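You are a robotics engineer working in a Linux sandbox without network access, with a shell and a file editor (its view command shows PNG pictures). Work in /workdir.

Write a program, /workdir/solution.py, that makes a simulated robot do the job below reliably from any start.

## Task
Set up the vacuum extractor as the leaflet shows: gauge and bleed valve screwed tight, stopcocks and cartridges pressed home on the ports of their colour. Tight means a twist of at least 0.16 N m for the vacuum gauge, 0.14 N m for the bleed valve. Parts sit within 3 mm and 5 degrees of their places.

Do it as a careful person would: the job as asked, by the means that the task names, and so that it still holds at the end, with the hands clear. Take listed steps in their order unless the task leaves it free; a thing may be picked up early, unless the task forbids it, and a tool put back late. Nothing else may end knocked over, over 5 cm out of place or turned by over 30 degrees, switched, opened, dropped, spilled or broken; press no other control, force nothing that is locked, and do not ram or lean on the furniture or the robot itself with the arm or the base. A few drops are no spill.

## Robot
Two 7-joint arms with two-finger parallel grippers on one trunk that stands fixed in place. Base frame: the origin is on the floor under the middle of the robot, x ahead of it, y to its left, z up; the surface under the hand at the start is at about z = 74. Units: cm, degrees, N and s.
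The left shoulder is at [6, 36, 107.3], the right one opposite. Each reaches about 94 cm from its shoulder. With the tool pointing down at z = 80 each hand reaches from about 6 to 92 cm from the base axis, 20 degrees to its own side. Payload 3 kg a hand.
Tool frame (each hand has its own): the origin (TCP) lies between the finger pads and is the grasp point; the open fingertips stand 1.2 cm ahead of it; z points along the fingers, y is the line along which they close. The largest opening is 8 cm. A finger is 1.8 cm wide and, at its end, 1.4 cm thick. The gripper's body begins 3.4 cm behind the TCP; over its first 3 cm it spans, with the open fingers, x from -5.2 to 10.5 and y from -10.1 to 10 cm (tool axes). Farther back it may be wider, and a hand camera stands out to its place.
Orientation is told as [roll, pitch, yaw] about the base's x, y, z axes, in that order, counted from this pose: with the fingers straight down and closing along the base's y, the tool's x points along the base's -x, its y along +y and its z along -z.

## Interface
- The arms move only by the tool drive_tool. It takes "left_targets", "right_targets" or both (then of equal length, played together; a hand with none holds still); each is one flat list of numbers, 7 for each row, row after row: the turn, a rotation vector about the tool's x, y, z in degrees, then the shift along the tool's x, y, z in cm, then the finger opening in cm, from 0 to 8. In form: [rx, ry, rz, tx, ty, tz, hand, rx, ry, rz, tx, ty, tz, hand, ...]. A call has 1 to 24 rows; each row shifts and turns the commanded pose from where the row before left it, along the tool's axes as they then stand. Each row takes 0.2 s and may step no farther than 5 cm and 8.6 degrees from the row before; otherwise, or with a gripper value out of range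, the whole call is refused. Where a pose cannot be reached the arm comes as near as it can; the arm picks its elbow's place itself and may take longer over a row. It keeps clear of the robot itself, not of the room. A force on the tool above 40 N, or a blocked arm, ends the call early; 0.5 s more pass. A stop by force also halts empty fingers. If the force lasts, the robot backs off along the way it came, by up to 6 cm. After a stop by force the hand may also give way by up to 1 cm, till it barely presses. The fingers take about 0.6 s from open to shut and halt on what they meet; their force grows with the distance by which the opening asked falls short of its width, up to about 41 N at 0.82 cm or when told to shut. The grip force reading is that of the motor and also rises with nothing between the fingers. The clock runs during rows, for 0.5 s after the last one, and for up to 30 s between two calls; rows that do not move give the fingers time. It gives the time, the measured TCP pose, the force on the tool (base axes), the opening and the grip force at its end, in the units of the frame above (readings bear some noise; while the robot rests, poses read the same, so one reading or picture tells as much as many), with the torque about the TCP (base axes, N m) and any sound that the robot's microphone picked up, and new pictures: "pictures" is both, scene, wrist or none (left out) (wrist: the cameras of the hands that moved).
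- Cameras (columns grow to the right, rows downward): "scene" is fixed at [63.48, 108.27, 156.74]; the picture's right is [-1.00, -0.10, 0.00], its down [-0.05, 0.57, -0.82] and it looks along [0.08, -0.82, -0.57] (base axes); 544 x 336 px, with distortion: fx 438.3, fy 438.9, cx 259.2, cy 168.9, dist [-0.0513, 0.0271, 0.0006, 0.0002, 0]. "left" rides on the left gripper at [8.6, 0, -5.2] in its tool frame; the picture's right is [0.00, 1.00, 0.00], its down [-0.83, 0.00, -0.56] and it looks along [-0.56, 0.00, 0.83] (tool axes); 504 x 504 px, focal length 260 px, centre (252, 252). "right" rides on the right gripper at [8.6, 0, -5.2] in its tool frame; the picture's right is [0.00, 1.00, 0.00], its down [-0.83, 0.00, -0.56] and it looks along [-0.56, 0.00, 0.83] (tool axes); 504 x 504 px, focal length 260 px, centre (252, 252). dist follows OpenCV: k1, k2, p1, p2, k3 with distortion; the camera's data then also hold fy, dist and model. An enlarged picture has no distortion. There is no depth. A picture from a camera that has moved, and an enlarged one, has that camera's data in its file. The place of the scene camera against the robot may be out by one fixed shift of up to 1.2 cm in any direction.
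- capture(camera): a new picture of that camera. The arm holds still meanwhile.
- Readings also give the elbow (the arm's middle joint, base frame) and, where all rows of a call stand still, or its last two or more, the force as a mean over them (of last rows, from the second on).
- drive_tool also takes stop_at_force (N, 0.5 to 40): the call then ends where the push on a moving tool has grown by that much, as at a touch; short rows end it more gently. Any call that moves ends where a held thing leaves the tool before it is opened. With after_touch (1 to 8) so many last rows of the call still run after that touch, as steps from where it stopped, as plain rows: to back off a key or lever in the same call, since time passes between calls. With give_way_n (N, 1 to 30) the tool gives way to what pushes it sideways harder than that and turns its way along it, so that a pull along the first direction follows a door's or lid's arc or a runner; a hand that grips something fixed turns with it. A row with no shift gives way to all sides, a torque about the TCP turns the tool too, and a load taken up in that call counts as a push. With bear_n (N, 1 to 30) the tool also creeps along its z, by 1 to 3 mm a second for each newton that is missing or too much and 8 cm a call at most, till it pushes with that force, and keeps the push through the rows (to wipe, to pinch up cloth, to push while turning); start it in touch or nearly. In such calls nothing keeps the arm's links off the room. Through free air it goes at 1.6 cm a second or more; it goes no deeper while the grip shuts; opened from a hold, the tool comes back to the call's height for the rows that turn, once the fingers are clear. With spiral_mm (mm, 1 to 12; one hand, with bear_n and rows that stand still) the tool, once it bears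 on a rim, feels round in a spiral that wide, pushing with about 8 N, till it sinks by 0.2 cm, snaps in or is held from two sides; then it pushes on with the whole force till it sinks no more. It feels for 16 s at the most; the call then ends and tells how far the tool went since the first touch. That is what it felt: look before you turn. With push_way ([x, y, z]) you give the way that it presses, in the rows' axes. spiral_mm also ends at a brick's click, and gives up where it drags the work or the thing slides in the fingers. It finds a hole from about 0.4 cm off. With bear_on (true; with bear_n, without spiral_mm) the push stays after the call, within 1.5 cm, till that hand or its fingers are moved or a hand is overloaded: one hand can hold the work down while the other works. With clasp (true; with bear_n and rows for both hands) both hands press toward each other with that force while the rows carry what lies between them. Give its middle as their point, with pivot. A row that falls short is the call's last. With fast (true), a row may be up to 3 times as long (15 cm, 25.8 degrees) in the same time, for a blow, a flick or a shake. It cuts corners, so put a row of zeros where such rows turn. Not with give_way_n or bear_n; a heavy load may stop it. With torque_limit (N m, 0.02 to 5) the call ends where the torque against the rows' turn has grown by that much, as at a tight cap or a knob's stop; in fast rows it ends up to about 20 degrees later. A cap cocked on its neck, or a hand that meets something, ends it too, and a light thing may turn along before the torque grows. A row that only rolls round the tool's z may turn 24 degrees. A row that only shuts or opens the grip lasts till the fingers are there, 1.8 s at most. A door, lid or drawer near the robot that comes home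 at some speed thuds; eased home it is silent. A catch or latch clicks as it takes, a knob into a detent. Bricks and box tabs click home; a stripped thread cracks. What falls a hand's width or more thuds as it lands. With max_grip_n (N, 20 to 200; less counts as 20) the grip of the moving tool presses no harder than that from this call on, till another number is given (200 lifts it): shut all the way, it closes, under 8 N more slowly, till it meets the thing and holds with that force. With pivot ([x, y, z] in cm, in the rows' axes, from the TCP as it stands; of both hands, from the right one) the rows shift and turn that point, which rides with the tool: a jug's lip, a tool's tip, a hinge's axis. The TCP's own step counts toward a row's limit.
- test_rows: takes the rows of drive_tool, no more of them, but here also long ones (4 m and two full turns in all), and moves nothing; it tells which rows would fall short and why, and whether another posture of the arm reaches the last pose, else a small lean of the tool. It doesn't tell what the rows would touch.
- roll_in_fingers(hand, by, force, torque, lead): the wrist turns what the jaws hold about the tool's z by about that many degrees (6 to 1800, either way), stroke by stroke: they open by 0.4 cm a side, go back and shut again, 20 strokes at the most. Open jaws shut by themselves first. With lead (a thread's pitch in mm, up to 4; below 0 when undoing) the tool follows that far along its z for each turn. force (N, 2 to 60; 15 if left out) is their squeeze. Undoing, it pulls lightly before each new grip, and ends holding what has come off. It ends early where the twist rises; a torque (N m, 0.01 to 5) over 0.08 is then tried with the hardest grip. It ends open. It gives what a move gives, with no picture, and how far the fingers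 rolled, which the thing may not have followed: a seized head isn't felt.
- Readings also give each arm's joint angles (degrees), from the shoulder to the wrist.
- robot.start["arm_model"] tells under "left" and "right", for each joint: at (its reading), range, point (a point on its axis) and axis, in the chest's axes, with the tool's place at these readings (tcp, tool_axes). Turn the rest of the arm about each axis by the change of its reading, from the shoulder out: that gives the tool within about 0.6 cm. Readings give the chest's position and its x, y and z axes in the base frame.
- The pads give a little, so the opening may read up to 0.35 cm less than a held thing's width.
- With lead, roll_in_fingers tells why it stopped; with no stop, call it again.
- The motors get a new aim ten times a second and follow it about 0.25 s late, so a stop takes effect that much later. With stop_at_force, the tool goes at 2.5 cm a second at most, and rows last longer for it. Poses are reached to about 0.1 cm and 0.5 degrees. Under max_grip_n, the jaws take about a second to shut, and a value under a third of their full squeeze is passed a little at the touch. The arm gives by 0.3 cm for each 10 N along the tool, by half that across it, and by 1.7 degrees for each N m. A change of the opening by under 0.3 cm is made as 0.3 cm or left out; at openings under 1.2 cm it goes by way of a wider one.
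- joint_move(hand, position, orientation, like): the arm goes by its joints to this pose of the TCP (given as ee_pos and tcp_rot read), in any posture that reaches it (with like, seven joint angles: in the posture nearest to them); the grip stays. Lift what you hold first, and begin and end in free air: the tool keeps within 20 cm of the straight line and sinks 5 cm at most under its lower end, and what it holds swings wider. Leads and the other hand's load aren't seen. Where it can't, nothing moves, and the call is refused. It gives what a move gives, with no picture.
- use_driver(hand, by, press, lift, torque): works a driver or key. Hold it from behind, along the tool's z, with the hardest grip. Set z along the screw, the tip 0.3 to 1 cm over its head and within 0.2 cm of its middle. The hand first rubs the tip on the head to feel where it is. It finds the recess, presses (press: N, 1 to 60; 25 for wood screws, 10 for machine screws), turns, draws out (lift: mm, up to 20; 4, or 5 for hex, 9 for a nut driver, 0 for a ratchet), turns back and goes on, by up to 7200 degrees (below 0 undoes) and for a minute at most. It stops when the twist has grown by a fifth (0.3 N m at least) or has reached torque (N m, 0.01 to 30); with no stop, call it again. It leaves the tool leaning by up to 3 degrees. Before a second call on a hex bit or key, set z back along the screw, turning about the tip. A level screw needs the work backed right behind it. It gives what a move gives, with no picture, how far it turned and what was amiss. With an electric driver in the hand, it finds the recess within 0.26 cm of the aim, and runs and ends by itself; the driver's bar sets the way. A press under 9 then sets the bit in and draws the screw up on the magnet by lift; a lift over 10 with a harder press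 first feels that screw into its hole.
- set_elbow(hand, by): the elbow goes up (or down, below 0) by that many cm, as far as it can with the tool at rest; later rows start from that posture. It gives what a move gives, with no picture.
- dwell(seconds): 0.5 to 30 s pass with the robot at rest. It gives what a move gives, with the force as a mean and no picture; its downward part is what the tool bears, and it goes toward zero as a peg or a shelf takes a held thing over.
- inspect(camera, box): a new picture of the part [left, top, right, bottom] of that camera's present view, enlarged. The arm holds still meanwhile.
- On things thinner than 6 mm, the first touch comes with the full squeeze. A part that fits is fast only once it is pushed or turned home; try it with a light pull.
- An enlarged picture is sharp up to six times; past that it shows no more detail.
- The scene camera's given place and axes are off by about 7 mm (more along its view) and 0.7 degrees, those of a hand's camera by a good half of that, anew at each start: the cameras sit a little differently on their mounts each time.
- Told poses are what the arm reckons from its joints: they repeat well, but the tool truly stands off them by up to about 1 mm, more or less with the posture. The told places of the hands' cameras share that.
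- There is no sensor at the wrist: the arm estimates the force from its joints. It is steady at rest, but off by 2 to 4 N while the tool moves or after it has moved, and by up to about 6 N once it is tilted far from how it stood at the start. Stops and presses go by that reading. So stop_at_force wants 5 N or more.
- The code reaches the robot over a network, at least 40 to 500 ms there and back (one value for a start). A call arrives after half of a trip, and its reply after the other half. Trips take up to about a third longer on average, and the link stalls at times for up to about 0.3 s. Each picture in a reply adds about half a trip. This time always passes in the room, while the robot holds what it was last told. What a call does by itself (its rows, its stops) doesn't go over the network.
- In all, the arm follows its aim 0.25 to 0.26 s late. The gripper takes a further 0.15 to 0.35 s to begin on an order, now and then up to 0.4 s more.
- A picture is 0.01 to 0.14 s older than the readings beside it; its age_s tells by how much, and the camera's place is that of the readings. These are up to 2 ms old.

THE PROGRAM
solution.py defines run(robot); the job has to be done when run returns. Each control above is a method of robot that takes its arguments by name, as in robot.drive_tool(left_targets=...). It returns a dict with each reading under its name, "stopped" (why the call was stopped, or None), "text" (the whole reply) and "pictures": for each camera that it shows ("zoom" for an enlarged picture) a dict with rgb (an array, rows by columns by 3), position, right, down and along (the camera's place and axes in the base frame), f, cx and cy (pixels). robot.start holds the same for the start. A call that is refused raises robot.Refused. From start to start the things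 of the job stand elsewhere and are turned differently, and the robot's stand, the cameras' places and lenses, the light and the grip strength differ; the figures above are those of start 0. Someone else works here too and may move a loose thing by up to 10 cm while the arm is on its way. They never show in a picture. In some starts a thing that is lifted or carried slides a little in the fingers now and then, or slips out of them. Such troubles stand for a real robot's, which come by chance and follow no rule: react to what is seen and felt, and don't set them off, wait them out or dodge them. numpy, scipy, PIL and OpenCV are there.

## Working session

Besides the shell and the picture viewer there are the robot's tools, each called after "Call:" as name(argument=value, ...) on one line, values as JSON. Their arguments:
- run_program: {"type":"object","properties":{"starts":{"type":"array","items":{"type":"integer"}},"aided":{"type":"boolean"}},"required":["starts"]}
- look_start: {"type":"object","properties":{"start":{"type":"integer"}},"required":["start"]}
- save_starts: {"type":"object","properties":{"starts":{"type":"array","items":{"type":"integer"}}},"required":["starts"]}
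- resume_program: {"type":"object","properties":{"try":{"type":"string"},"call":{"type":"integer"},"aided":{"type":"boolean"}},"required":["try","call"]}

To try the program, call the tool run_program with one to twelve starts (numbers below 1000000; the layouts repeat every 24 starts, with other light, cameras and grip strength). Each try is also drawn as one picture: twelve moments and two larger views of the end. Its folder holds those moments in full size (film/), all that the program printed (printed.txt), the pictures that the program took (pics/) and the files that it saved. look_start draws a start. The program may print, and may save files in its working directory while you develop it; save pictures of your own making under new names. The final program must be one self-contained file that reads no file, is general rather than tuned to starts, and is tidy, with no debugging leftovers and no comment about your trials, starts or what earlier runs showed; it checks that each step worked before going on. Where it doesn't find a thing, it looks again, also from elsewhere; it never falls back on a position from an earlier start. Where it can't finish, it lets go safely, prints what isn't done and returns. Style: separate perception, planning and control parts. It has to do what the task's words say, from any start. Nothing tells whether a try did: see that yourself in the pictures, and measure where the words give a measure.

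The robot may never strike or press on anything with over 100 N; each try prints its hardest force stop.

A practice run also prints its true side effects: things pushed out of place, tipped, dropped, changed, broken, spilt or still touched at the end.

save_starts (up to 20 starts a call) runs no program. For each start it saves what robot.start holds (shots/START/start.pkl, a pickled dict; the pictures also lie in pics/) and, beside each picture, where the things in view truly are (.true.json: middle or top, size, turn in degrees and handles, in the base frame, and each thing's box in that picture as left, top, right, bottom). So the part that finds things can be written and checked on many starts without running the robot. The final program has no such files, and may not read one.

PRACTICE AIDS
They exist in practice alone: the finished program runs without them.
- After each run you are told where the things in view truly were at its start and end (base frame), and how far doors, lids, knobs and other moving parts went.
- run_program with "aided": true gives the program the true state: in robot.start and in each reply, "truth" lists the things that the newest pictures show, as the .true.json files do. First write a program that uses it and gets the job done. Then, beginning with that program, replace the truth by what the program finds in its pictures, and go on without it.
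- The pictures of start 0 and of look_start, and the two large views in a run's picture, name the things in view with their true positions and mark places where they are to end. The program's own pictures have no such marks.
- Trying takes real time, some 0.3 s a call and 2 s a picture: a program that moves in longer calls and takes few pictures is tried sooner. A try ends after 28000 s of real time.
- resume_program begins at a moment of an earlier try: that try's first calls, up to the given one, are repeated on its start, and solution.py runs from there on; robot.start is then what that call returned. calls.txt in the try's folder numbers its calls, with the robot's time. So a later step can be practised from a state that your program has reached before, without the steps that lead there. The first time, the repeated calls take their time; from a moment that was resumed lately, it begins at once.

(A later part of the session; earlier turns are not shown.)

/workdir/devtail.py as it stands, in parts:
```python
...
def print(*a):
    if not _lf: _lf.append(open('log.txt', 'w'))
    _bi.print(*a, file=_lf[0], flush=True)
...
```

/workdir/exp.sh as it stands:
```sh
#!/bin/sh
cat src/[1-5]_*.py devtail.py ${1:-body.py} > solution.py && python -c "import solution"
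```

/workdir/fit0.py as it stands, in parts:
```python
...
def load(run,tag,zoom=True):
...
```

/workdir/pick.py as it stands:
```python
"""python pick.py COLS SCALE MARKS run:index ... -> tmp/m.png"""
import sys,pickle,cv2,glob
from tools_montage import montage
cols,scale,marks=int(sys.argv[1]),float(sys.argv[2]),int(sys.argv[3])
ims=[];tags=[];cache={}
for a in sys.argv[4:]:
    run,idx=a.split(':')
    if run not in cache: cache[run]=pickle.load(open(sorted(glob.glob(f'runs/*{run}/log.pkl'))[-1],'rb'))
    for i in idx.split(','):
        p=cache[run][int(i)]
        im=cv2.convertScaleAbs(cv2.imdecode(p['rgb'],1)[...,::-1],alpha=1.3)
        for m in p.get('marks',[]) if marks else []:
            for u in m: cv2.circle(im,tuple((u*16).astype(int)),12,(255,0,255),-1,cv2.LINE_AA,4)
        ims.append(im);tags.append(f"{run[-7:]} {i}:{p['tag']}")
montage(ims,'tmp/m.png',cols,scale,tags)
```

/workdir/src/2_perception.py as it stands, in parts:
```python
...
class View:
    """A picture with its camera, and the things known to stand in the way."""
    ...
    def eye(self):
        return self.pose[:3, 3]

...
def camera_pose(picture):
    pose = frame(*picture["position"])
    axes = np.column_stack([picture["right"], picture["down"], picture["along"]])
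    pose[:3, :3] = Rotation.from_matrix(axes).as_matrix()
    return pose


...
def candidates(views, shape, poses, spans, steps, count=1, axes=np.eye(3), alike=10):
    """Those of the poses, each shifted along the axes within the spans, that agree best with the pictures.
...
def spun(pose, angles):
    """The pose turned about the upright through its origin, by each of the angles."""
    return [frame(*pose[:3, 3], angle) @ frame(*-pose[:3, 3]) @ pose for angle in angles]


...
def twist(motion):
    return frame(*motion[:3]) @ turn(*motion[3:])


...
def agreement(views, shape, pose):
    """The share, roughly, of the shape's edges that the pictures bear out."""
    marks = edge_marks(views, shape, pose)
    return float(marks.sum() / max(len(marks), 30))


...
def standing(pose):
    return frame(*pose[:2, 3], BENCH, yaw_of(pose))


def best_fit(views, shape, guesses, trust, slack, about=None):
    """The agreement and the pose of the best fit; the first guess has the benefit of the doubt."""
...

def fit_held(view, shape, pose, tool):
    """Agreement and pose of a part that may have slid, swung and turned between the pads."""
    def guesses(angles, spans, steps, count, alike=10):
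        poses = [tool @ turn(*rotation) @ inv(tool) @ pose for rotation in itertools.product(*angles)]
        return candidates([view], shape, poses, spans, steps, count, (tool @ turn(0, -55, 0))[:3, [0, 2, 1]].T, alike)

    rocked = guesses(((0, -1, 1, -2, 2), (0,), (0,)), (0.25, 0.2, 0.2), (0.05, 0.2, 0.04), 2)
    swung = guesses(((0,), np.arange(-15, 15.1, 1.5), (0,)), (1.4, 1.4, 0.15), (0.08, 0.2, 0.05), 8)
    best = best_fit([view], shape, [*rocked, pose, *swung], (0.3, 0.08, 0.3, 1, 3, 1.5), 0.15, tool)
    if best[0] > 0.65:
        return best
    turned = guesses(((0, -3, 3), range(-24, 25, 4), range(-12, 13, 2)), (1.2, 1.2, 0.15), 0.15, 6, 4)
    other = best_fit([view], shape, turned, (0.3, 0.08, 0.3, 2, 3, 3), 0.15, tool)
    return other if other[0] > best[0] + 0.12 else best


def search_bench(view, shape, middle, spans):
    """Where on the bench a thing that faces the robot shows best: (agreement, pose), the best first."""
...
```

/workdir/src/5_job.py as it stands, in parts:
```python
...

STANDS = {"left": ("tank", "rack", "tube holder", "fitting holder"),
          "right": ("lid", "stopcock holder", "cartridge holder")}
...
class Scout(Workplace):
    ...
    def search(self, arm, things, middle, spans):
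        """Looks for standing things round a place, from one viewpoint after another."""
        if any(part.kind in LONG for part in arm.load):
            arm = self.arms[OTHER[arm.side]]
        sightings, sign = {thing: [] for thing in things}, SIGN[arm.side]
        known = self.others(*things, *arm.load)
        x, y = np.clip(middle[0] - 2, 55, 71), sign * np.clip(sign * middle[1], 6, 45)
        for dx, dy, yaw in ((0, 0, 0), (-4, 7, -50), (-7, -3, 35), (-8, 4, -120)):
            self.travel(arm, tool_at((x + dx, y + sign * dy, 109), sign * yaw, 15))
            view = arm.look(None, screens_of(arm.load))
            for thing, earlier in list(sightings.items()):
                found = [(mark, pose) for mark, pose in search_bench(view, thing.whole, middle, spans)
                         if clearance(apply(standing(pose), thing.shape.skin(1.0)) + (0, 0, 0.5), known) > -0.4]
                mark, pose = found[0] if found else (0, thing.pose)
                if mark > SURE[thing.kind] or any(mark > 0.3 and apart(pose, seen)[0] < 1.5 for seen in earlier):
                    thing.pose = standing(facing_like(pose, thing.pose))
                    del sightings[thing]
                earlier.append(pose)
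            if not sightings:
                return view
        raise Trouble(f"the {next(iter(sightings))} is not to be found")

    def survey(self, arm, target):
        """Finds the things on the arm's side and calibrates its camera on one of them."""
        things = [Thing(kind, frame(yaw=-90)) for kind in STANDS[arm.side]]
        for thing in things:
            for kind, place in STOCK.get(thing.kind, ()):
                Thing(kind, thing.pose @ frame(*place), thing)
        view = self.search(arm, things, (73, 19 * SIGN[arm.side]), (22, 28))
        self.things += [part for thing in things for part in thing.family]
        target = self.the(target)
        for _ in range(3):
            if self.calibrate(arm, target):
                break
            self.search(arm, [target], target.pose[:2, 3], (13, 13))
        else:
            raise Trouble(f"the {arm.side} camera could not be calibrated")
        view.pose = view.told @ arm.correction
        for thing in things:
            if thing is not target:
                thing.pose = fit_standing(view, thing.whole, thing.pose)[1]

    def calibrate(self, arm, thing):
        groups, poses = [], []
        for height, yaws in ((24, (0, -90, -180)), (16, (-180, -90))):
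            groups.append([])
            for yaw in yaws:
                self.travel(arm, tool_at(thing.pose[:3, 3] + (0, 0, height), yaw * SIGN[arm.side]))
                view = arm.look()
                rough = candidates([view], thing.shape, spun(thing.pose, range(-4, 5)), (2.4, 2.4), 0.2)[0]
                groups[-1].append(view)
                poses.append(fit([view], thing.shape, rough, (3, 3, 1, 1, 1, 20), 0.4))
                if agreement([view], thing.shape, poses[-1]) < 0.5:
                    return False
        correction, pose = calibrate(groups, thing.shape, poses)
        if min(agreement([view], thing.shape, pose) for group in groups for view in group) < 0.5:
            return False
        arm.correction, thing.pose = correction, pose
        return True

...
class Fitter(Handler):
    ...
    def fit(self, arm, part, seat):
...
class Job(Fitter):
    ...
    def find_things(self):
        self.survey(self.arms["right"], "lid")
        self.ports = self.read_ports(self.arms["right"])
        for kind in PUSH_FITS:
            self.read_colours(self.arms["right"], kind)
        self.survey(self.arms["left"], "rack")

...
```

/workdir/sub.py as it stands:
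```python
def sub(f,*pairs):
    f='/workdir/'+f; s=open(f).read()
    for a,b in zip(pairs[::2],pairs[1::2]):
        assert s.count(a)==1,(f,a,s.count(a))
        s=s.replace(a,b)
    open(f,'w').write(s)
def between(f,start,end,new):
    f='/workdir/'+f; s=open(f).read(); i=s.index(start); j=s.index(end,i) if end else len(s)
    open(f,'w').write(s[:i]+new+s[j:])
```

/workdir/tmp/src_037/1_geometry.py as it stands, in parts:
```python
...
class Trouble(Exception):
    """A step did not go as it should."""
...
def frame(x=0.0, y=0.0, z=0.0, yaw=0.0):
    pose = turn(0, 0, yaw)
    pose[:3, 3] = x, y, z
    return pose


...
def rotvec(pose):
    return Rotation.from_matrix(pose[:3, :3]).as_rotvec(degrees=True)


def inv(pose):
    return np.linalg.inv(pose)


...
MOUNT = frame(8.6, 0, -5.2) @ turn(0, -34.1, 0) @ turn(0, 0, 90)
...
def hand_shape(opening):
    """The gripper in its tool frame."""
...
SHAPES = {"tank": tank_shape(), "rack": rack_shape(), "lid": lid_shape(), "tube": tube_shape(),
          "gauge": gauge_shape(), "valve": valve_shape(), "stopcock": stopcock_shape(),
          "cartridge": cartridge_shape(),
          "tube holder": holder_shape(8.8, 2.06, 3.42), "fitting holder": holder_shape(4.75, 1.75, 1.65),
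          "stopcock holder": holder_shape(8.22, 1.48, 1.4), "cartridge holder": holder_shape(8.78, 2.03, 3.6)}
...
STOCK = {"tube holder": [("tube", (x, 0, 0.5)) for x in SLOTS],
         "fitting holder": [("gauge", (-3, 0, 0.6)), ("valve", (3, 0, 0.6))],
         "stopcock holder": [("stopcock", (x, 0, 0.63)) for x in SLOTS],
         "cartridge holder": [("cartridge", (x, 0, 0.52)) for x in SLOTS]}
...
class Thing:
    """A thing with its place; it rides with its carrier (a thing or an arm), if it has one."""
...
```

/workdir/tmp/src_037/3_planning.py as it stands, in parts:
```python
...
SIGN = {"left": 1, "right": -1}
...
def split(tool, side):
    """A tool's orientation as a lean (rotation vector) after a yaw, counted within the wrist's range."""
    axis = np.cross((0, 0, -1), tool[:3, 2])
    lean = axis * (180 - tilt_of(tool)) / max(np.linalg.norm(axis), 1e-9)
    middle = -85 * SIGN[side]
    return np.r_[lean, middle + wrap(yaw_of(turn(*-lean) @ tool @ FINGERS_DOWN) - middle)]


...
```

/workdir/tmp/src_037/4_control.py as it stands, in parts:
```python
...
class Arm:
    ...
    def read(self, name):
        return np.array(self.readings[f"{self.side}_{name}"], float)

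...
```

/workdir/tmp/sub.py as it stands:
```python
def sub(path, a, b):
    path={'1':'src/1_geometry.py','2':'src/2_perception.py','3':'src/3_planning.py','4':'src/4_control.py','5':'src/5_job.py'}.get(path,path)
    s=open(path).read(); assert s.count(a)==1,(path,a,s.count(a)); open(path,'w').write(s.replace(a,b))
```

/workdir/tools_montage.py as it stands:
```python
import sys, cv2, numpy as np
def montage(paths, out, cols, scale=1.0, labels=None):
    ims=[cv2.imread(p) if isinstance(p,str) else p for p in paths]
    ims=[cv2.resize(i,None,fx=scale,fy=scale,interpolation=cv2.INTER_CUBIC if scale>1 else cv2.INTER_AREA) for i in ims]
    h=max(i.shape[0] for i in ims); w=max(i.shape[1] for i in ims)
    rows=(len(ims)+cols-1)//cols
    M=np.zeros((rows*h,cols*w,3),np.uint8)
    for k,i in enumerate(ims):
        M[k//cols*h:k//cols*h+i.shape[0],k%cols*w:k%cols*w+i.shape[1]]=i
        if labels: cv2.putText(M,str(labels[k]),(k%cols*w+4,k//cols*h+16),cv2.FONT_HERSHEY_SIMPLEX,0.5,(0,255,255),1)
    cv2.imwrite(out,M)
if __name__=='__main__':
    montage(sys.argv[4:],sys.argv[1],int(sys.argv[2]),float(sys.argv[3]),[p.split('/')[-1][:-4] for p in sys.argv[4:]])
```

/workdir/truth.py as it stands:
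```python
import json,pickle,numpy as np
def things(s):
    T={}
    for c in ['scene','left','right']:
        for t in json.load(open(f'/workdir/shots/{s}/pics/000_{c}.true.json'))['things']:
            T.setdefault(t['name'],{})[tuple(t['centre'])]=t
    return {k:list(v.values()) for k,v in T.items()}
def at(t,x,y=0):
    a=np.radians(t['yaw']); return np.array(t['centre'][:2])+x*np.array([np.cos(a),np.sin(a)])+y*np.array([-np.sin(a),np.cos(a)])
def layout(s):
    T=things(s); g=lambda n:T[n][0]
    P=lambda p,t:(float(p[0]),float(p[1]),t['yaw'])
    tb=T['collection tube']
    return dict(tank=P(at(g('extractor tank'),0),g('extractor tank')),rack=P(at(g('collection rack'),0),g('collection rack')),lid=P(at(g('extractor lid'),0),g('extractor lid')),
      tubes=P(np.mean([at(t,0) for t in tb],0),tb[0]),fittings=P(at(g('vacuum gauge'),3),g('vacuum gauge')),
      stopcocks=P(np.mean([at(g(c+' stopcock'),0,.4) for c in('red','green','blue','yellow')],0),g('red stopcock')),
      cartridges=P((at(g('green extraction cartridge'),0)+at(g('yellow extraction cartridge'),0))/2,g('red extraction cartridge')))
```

View /workdir/tmp/m.png

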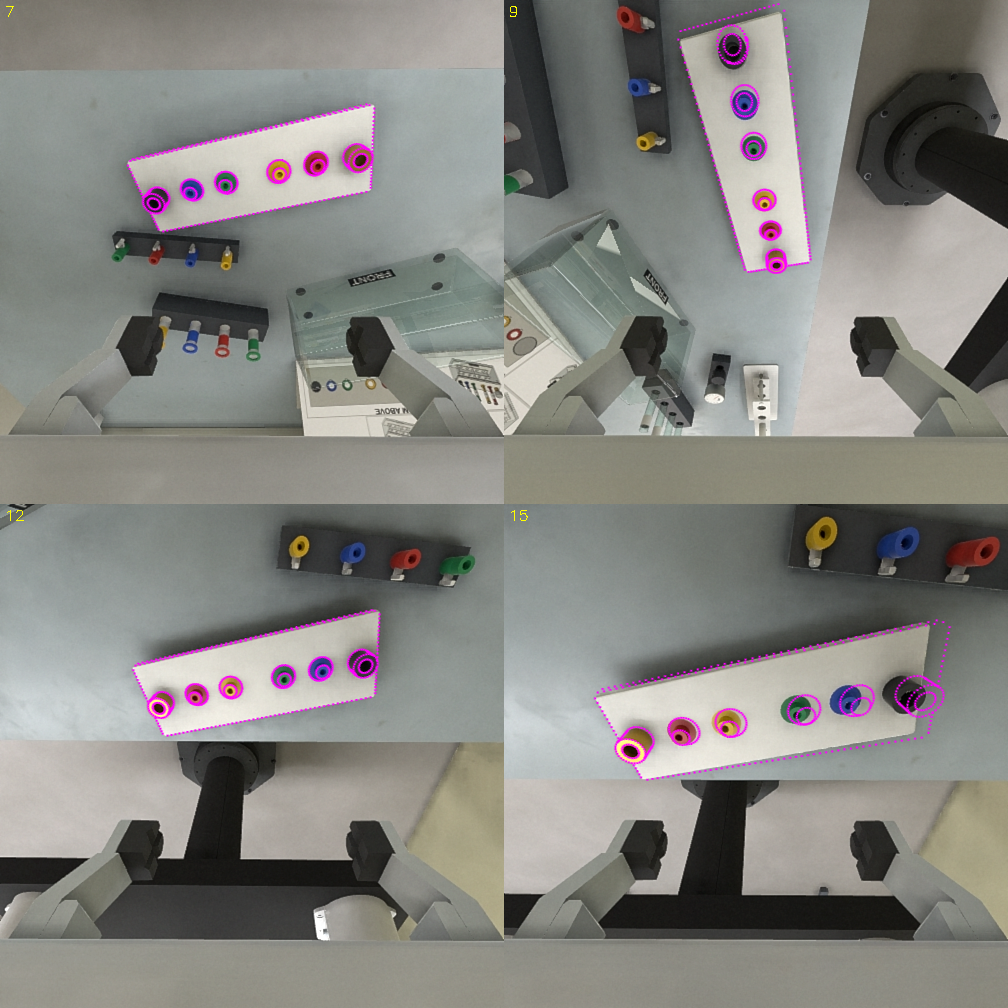

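```bash
cd /workdir && python - <<'E'
exec(open('tmp/sub.py').read())
s=open('src/5_job.py').read()
a=s.index('    def survey(self, arm, target):'); b=s.index('    def calibrate(self, arm, thing):')
s=s[:a]+'''    def survey(self, arm):
        """Calibrates the arm's camera on one thing, then finds the other things on its side."""
        landmark, *things = (Thing(kind, frame(yaw=-90)) for kind in STANDS[arm.side])
        for thing in things:
            for kind, place in STOCK.get(thing.kind, ()):
                Thing(kind, thing.pose @ frame(*place), thing)
        region = (73, 19 * SIGN[arm.side]), (22, 28)
        for _ in range(4):
            self.search(arm, [landmark], *region)
            if self.calibrate(arm, landmark):
                break
        else:
            raise Trouble(f"the {arm.side} camera could not be calibrated")
        self.things.append(landmark)
        self.search(arm, things, *region)
        self.things += [part for thing in things for part in thing.family]

'''+s[b:]
open('src/5_job.py','w').write(s)
sub('5','''STANDS = {"left": ("tank", "rack", "tube holder"''','''# What stands on each side of the bench; the first thing serves to calibrate that side's camera.
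STANDS = {"left": ("rack", "tank", "tube holder"''')
sub('5','''                rough = candidates([view], thing.shape, spun(thing.pose, range(-4, 5)), (2.4, 2.4), 0.2)[0]
                groups[-1].append(view)
                poses.append(fit([view], thing.shape, rough, (3, 3, 1, 1, 1, 20), 0.4))
                if agreement([view], thing.shape, poses[-1]) < 0.5:
                    return False
''','''                mark, pose = fit_uncalibrated(view, thing.shape, thing.pose)
                if mark < 0.5:
                    return False
                groups[-1].append(view)
                poses.append(pose)
''')
sub('2','''def fit_held(view''','''def fit_uncalibrated(view, shape, pose):
    """Agreement and pose of a standing thing as a camera shows it whose place may be off in any direction."""
    rough = candidates([view], shape, spun(pose, range(-4, 5)), (3.3, 3.3, 2.1), 0.3, 3)
    return best_fit([view], shape, rough, (3, 3, 1, 1, 1, 20), 0.4)


def fit_held(view''')
sub('5','''self.survey(self.arms["right"], "lid")''','''self.survey(self.arms["right"])''')
sub('5','''self.survey(self.arms["left"], "rack")''','''self.survey(self.arms["left"])''')
sub('5','''            if not sightings:
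                return view
''','''            if not sightings:
                return
''')
E
grep -n "self.search(" src/5_job.py; ls runs/038_start154/film | head -20; sed -n 36,66p runs/038_start154/calls.txt | tr '\n' ';'
```

```text
87:            self.search(arm, [landmark], *region)
93:        self.search(arm, things, *region)
137:                self.search(arm, [thing], before[:2, 3], (13, 13))
460:            self.search(arm, [tank], tank.pose[:2, 3], (13, 13))
00_0s.png
01_32s.png
02_62s.png
03_95s.png
04_123s.png
05_161s.png
06_203s.png
07_254s.png
08_321s.png
09_509s.png
10_716s.png
11_864s.png
36 87.0 s drive_tool;37 87.1 s inspect;38 89.9 s drive_tool;39 91.3 s drive_tool;40 93.5 s drive_tool;41 95.2 s drive_tool;42 97.4 s drive_tool;43 98.8 s drive_tool;44 102.6 s drive_tool;45 102.7 s inspect;46 109.3 s drive_tool;47 109.4 s inspect;48 111.0 s drive_tool;49 112.8 s drive_tool;50 112.8 s inspect;51 115.4 s drive_tool;52 116.8 s drive_tool;53 118.0 s drive_tool;54 119.7 s drive_tool;55 120.8 s drive_tool;56 123.4 s drive_tool;57 124.8 s drive_tool;58 128.8 s drive_tool;59 128.9 s inspect;60 135.2 s drive_tool;61 135.2 s inspect;62 136.8 s drive_tool;63 138.6 s drive_tool;64 138.7 s inspect;65 141.3 s drive_tool;66 142.7 s drive_tool;
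```

```bash
cd /workdir && python pick.py 3 0.75 0 038_start154:11,12,13,14,15,16
```

```text
(no output)
```

View /workdir/tmp/m.png

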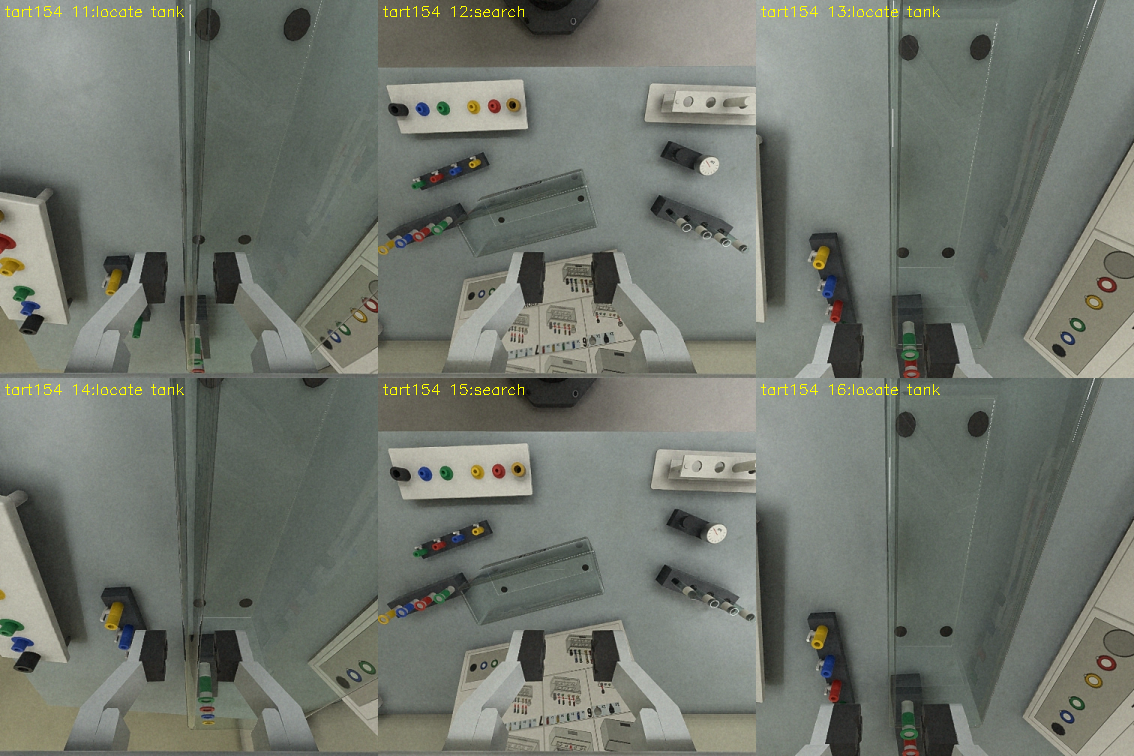

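```bash
cd /workdir && grep -B6 -A5 "tank slipped" runs/038_start158/log.txt | cut -c1-220; grep -B8 -A8 "lid stopped" runs/038_start157/log.txt | cut -c1-220;  grep -B3 -A8 "rack is not" runs/038_start163/log.txt | cut -c1-200
```

```text
== tank call 32 t 76 real 121 cpu 18
  [10] locate tank 0.79 (77.73 2.57 74.01 | yaw -108.74 tilt 0.03) change [0.09 0.03 0.  ] rot [ 0.03  0.01 -0.05] 
  [11] locate tank 0.80 (77.72 2.57 74.00 | yaw -108.72 tilt 0.04) change [ 0.   -0.02 -0.01] rot [ 0.01 -0.    0.02] 
    grasp tank o 0.59 call 38
    drive {}  call 40 t 92.3 [62.18, 5.82, 86.2] [1.4, 0.0, -110.0] F [0.9, -0.9, 1.8] Tz -0.02 o 0.0 33.8 row 11 (left hand): the held thing left the tool 
  [12] search 0.59 (69.80 3.87 74.02 | yaw -109.83 tilt 0.08) next 0.30
the tank slipped in the fingers
== tank call 45 t 102 real 153 cpu 22
  [13] locate tank 0.76 (69.76 3.82 73.97 | yaw -109.80 tilt 0.02) change [ 0.06 -0.02 -0.03] rot [-0.01 -0.02  0.03] 
  [14] locate tank 0.71 (69.78 3.82 74.02 | yaw -109.74 tilt 0.04) change [-0.01  0.02  0.05] rot [0.04 0.04 0.06] 
    grasp tank o 0.59 call 51
  [15] locate tank 0.79 (62.84 5.03 73.98 | yaw -110.33 tilt 0.03) change [ 0.03 -0.16 -0.02] rot [-0.02 -0.02 -0.33] 
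  [45] locate lid 0.92 (62.34 -13.44 73.98 | yaw -91.25 tilt 0.02) change [-0.    0.01 -0.01] rot [-0.    0.    0.02] 
  [46] measure lid 0.89 (62.33 -13.40 74.00 | yaw -91.25 tilt 0.09) change [-0.04 -0.01  0.03] rot [-0.07 -0.03  0.  ] 
    grasp lid o 6.85 call 158
  [47] locate tank 0.65 (57.94 13.09 74.01 | yaw -80.83 tilt 0.02) change [-0.05  0.03 -0.02] rot [-0.01 -0.06 -0.68] 
  [48] measure_held lid 0.80 (57.96 13.00 87.70 | yaw -80.56 tilt 0.45) change [-0.   -0.06  0.04] rot [ 0.05 -0.3  -0.09] 
    drive {'stop_at_force': 10}  call 167 t 337.7 [57.99, 13.05, 90.28] [2.3, 0.4, 8.4] F [-0.5, -1.8, -1.2] Tz 0.05 o 6.83 41.7 row 3 (right hand): touch 
    drive {'stop_at_force': 16}  call 168 t 339.7 [58.12, 13.0, 90.14] [2.8, 0.6, 8.0] F [-0.7, -2.5, -1.2] Tz -0.02 o 6.83 41.6 row 7 (right hand): touch 
    inserted tank (-0.12 0.19 3.47 | yaw -0.96 tilt 2.64) lean 3 yaw 8 o 6.83
the lid stopped 2.2 cm short of its seat
  [49] locate tank 0.65 (57.97 13.08 74.00 | yaw -80.67 tilt 0.01) change [ 0.02  0.03 -0.02] rot [-0.01  0.01  0.16] 
  [50] measure_held lid 0.75 (57.47 13.00 87.19 | yaw -77.92 tilt 6.86) change [0.49 0.07 0.44] rot [-0.47  6.76 -2.69] 
    inserted tank (-0.08 0.13 -0.01 | yaw -0.25 tilt 0.42) lean 7 yaw 6 o 6.83
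  [51] measure_seated lid 0.86 (58.06 13.12 83.33 | yaw -80.34 tilt 0.17) change [-0.03  0.09  0.03] rot [-0.15  0.07  0.34] 
== gauge call 181 t 364 real 583 cpu 54
  [52] locate fitting holder 0.74 (70.66 23.40 74.04 | yaw -114.94 tilt 0.01) change [-0.05 -0.05  0.04] rot [-0.01  0.01 -0.  ] 
  [53] measure gauge 0.86 (71.93 26.12 74.65 | yaw -114.94 tilt 0.10) change [-0.    0.01  0.02] rot [ 0.03 -0.11  0.  ] 
    grasp gauge o 3.91 call 190
  [12] locate tank 0.80 (67.93 4.91 74.00 | yaw -79.99 tilt 0.06) change [ 0.08 -0.09  0.01] rot [0.06 0.01 0.01] 
  [13] locate rack 0.93 (60.35 30.02 73.99 | yaw -92.29 tilt 0.01) change [-0.02  0.01 -0.01] rot [ 0.01  0.02 -0.05] 
  [14] measure rack 0.10 (60.26 30.03 73.99 | yaw -91.92 tilt 0.14) change [-0.01 -0.09 -0.  ] rot [ 0.14 -0.01  0.37] 
the rack is not in its place
== find rack call 51 t 110 real 186 cpu 23
  lost at (60.26 30.03 73.99 | yaw -91.92 tilt 0.14)
  [15] search 0.88 (63.40 37.18 73.98 | yaw -91.97 tilt 0.01) next 0.51
  FOUND rack on None mid [63.4 37.2 79. ] (63.40 37.18 74.00 | dir -0 tilt 0.0) truth 
== tank call 55 t 118 real 198 cpu 25
  [16] locate rack 0.87 (63.36 37.16 74.00 | yaw -91.99 tilt 0.01) change [ 0.02 -0.04  0.  ] rot [-0.01 -0.01 -0.02] 
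  [17] measure rack 0.85 (63.35 37.14 73.99 | yaw -92.04 tilt 0.10) change [ 0.02 -0.01 -0.01] rot [-0.06 -0.06 -0.04] 
    grasp rack o 1.37 call 62
```

```bash
cd /workdir && cat > tmp/cal2.py <<'E'
from dev import *
import json,re
from PIL import Image
def pics(run):
    out=[]
    for f in sorted(glob.glob(f'runs/{run}/pics/*_zoom.json'))[:16]:
        j=json.load(open(f)); j['rgb']=np.array(Image.open(f[:-4]+'png').convert('RGB')); out.append(j)
    return out
rng=np.random.default_rng(1)
for run in sorted(glob.glob('runs/038_*')):
    run=run[5:]
    if '155' in run: continue
    P=pics(run); full=[j for j in P if j['f']<262]
    cal=[l for l in open(f'runs/{run}/log.txt') if 'calib' in l]
    # right: picture 0 search, 1-5 calibration; left: the five with the rack
    tools=[camera_pose(j)@inv(MOUNT) for j in full]
    starts=[i for i in range(1,len(full)-4) if abs(tools[i][2,3]-98)<.3 and abs(tools[i+2][2,3]-98)<.3 and abs(tools[i+4][2,3]-90)<.3]
    for kind,i0,sign,line in zip(('lid','rack'),starts,(-1,1),cal):
        true=np.array([float(x) for x in re.findall(r'\((\S+) (\S+) ',line)[0]])
        c0=[np.array([float(x) for x in s.split()]) for s in re.findall(r'\[([^\]]*)\]',line)[:2]]
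        want=np.r_[rng.normal(size=3),rng.normal(size=3)]; want[:3]*=1.7/np.linalg.norm(want[:3]); want[3:]*=1.6/np.linalg.norm(want[3:])
        E=twist(np.r_[c0[0],c0[1]])@inv(twist(want))
        def view(i):
            v=View(full[i],np.eye(4),[(hand_shape(8),tools[i])]); v.told=v.told@E; v.pose=v.told.copy(); return v
        sh=SHAPES[kind]; t=time.process_time()
        m,Q=search_bench(view(i0-1),sh,(73,19*sign),(22,28))[0]; Q=standing(Q)
        vs=[view(i0+k) for k in range(5)]; fits=[fit_uncalibrated(v,sh,Q) for v in vs]
        c,R=calibrate([vs[:3],vs[3:]],sh,[p for _,p in fits])
        print(run[-3:],kind,'search %.2f off %.1f'%(m,np.linalg.norm(Q[:2,3]-true)),'fits min %.2f'%min(f[0] for f in fits),'final %.2f'%min(agreement([v],sh,R) for v in vs),'err',(c[:3,3]-want[:3]).round(2),(rotvec(c)-want[3:]).round(2),'cpu %.0f'%(time.process_time()-t))
E
OMP_NUM_THREADS=1 python -c "exec(open('tmp/cal2.py').read())"
```

```text
154 lid search 0.90 off 2.8 fits min 0.19 final 0.02 err [ 0.73  0.23 -0.56] [ 0.64 -0.61 -0.57] cpu 5
154 rack search 0.80 off 1.3 fits min 0.80 final 0.80 err [-0.13 -0.03 -0.  ] [-0.08  0.52 -0.8 ] cpu 4
156 lid search 0.90 off 2.2 fits min 0.89 final 0.88 err [ 0.14 -0.03 -0.01] [-0.07 -0.5   0.68] cpu 5
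156 rack search 0.89 off 0.7 fits min 0.84 final 0.83 err [ 0.04  0.01 -0.  ] [ 0.01 -0.12  0.09] cpu 4
157 lid search 0.93 off 0.8 fits min 0.92 final 0.91 err [0.02 0.03 0.  ] [ 0.07 -0.05 -0.  ] cpu 5
157 rack search 0.85 off 2.6 fits min 0.82 final 0.83 err [-0.05 -0.03 -0.01] [-0.07  0.21 -0.32] cpu 4
158 lid search 0.89 off 2.2 fits min 0.89 final 0.89 err [-0.02  0.01 -0.  ] [ 0.02  0.07 -0.03] cpu 5
158 rack search 0.83 off 2.3 fits min 0.82 final 0.81 err [ 0.21 -0.01 -0.01] [-0.01 -0.75  1.13] cpu 4
159 lid search 0.90 off 2.6 fits min 0.63 final 0.88 err [ 0.14 -0.   -0.01] [ 0.01 -0.51  0.78] cpu 5
159 rack search 0.73 off 0.6 fits min 0.84 final 0.84 err [-0.12  0.02 -0.01] [ 0.02  0.42 -0.53] cpu 3
160 lid search 0.71 off 1.2 fits min 0.92 final 0.92 err [0.09 0.01 0.01] [ 0.03 -0.33  0.52] cpu 5
160 rack search 0.64 off 1.7 fits min 0.83 final 0.83 err [ 0.18 -0.01 -0.  ] [ 0.01 -0.63  0.89] cpu 4
161 lid search 0.92 off 2.0 fits min 0.90 final 0.90 err [ 0.15 -0.03 -0.  ] [-0.07 -0.6   0.9 ] cpu 5
161 rack search 0.63 off 1.7 fits min 0.86 final 0.85 err [ 0.    0.01 -0.02] [-0.01 -0.02  0.1 ] cpu 3
162 lid search 0.86 off 2.3 fits min 0.64 final 0.90 err [-0.06 -0.    0.  ] [ 0.01  0.25 -0.48] cpu 5
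162 rack search 0.86 off 1.4 fits min 0.76 final 0.72 err [ 0.17  0.   -0.  ] [ 0.03 -0.69  1.08] cpu 4
163 lid search 0.69 off 1.4 fits min 0.92 final 0.92 err [-0.21 -0.01 -0.  ] [-0.02  0.82 -1.22] cpu 5
163 rack search 0.78 off 1.6 fits min 0.82 final 0.82 err [ 0.09 -0.01 -0.  ] [-0.03 -0.34  0.56] cpu 4
164 lid search 0.96 off 1.8 fits min 0.93 final 0.93 err [-0.25 -0.02 -0.  ] [-0.01  0.92 -1.34] cpu 5
164 rack search 0.76 off 0.8 fits min 0.84 final 0.84 err [-0.22 -0.01 -0.  ] [-0.01  0.8  -1.15] cpu 4
165 lid search 0.90 off 2.0 fits min 0.90 final 0.90 err [ 0.19 -0.01 -0.  ] [-0.01 -0.67  0.91] cpu 6
165 rack search 0.81 off 1.7 fits min 0.81 final 0.80 err [-0.15  0.01  0.01] [ 0.06  0.57 -0.89] cpu 4
```

```bash
cd /workdir && python - <<'E'
exec(open('tmp/sub.py').read())
sub('2','(3.3, 3.3, 2.1), 0.3, 3)','(4.8, 4.8, 2.1), 0.3, 3)')
E
OMP_NUM_THREADS=1 python -c "exec(open('tmp/cal2.py').read())" | cut -c1-62 | head -8; ./exp.sh && echo built
```

```text
154 lid search 0.90 off 2.8 fits min 0.88 final 0.88 err [0.01
154 rack search 0.80 off 1.3 fits min 0.80 final 0.80 err [-0.
156 lid search 0.90 off 2.2 fits min 0.89 final 0.88 err [ 0.1
156 rack search 0.89 off 0.7 fits min 0.84 final 0.83 err [ 0.
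157 lid search 0.93 off 0.8 fits min 0.92 final 0.91 err [0.02
157 rack search 0.85 off 2.6 fits min 0.83 final 0.83 err [-0.
158 lid search 0.89 off 2.2 fits min 0.89 final 0.89 err [-0.0
158 rack search 0.83 off 2.3 fits min 0.82 final 0.81 err [ 0.
built
```

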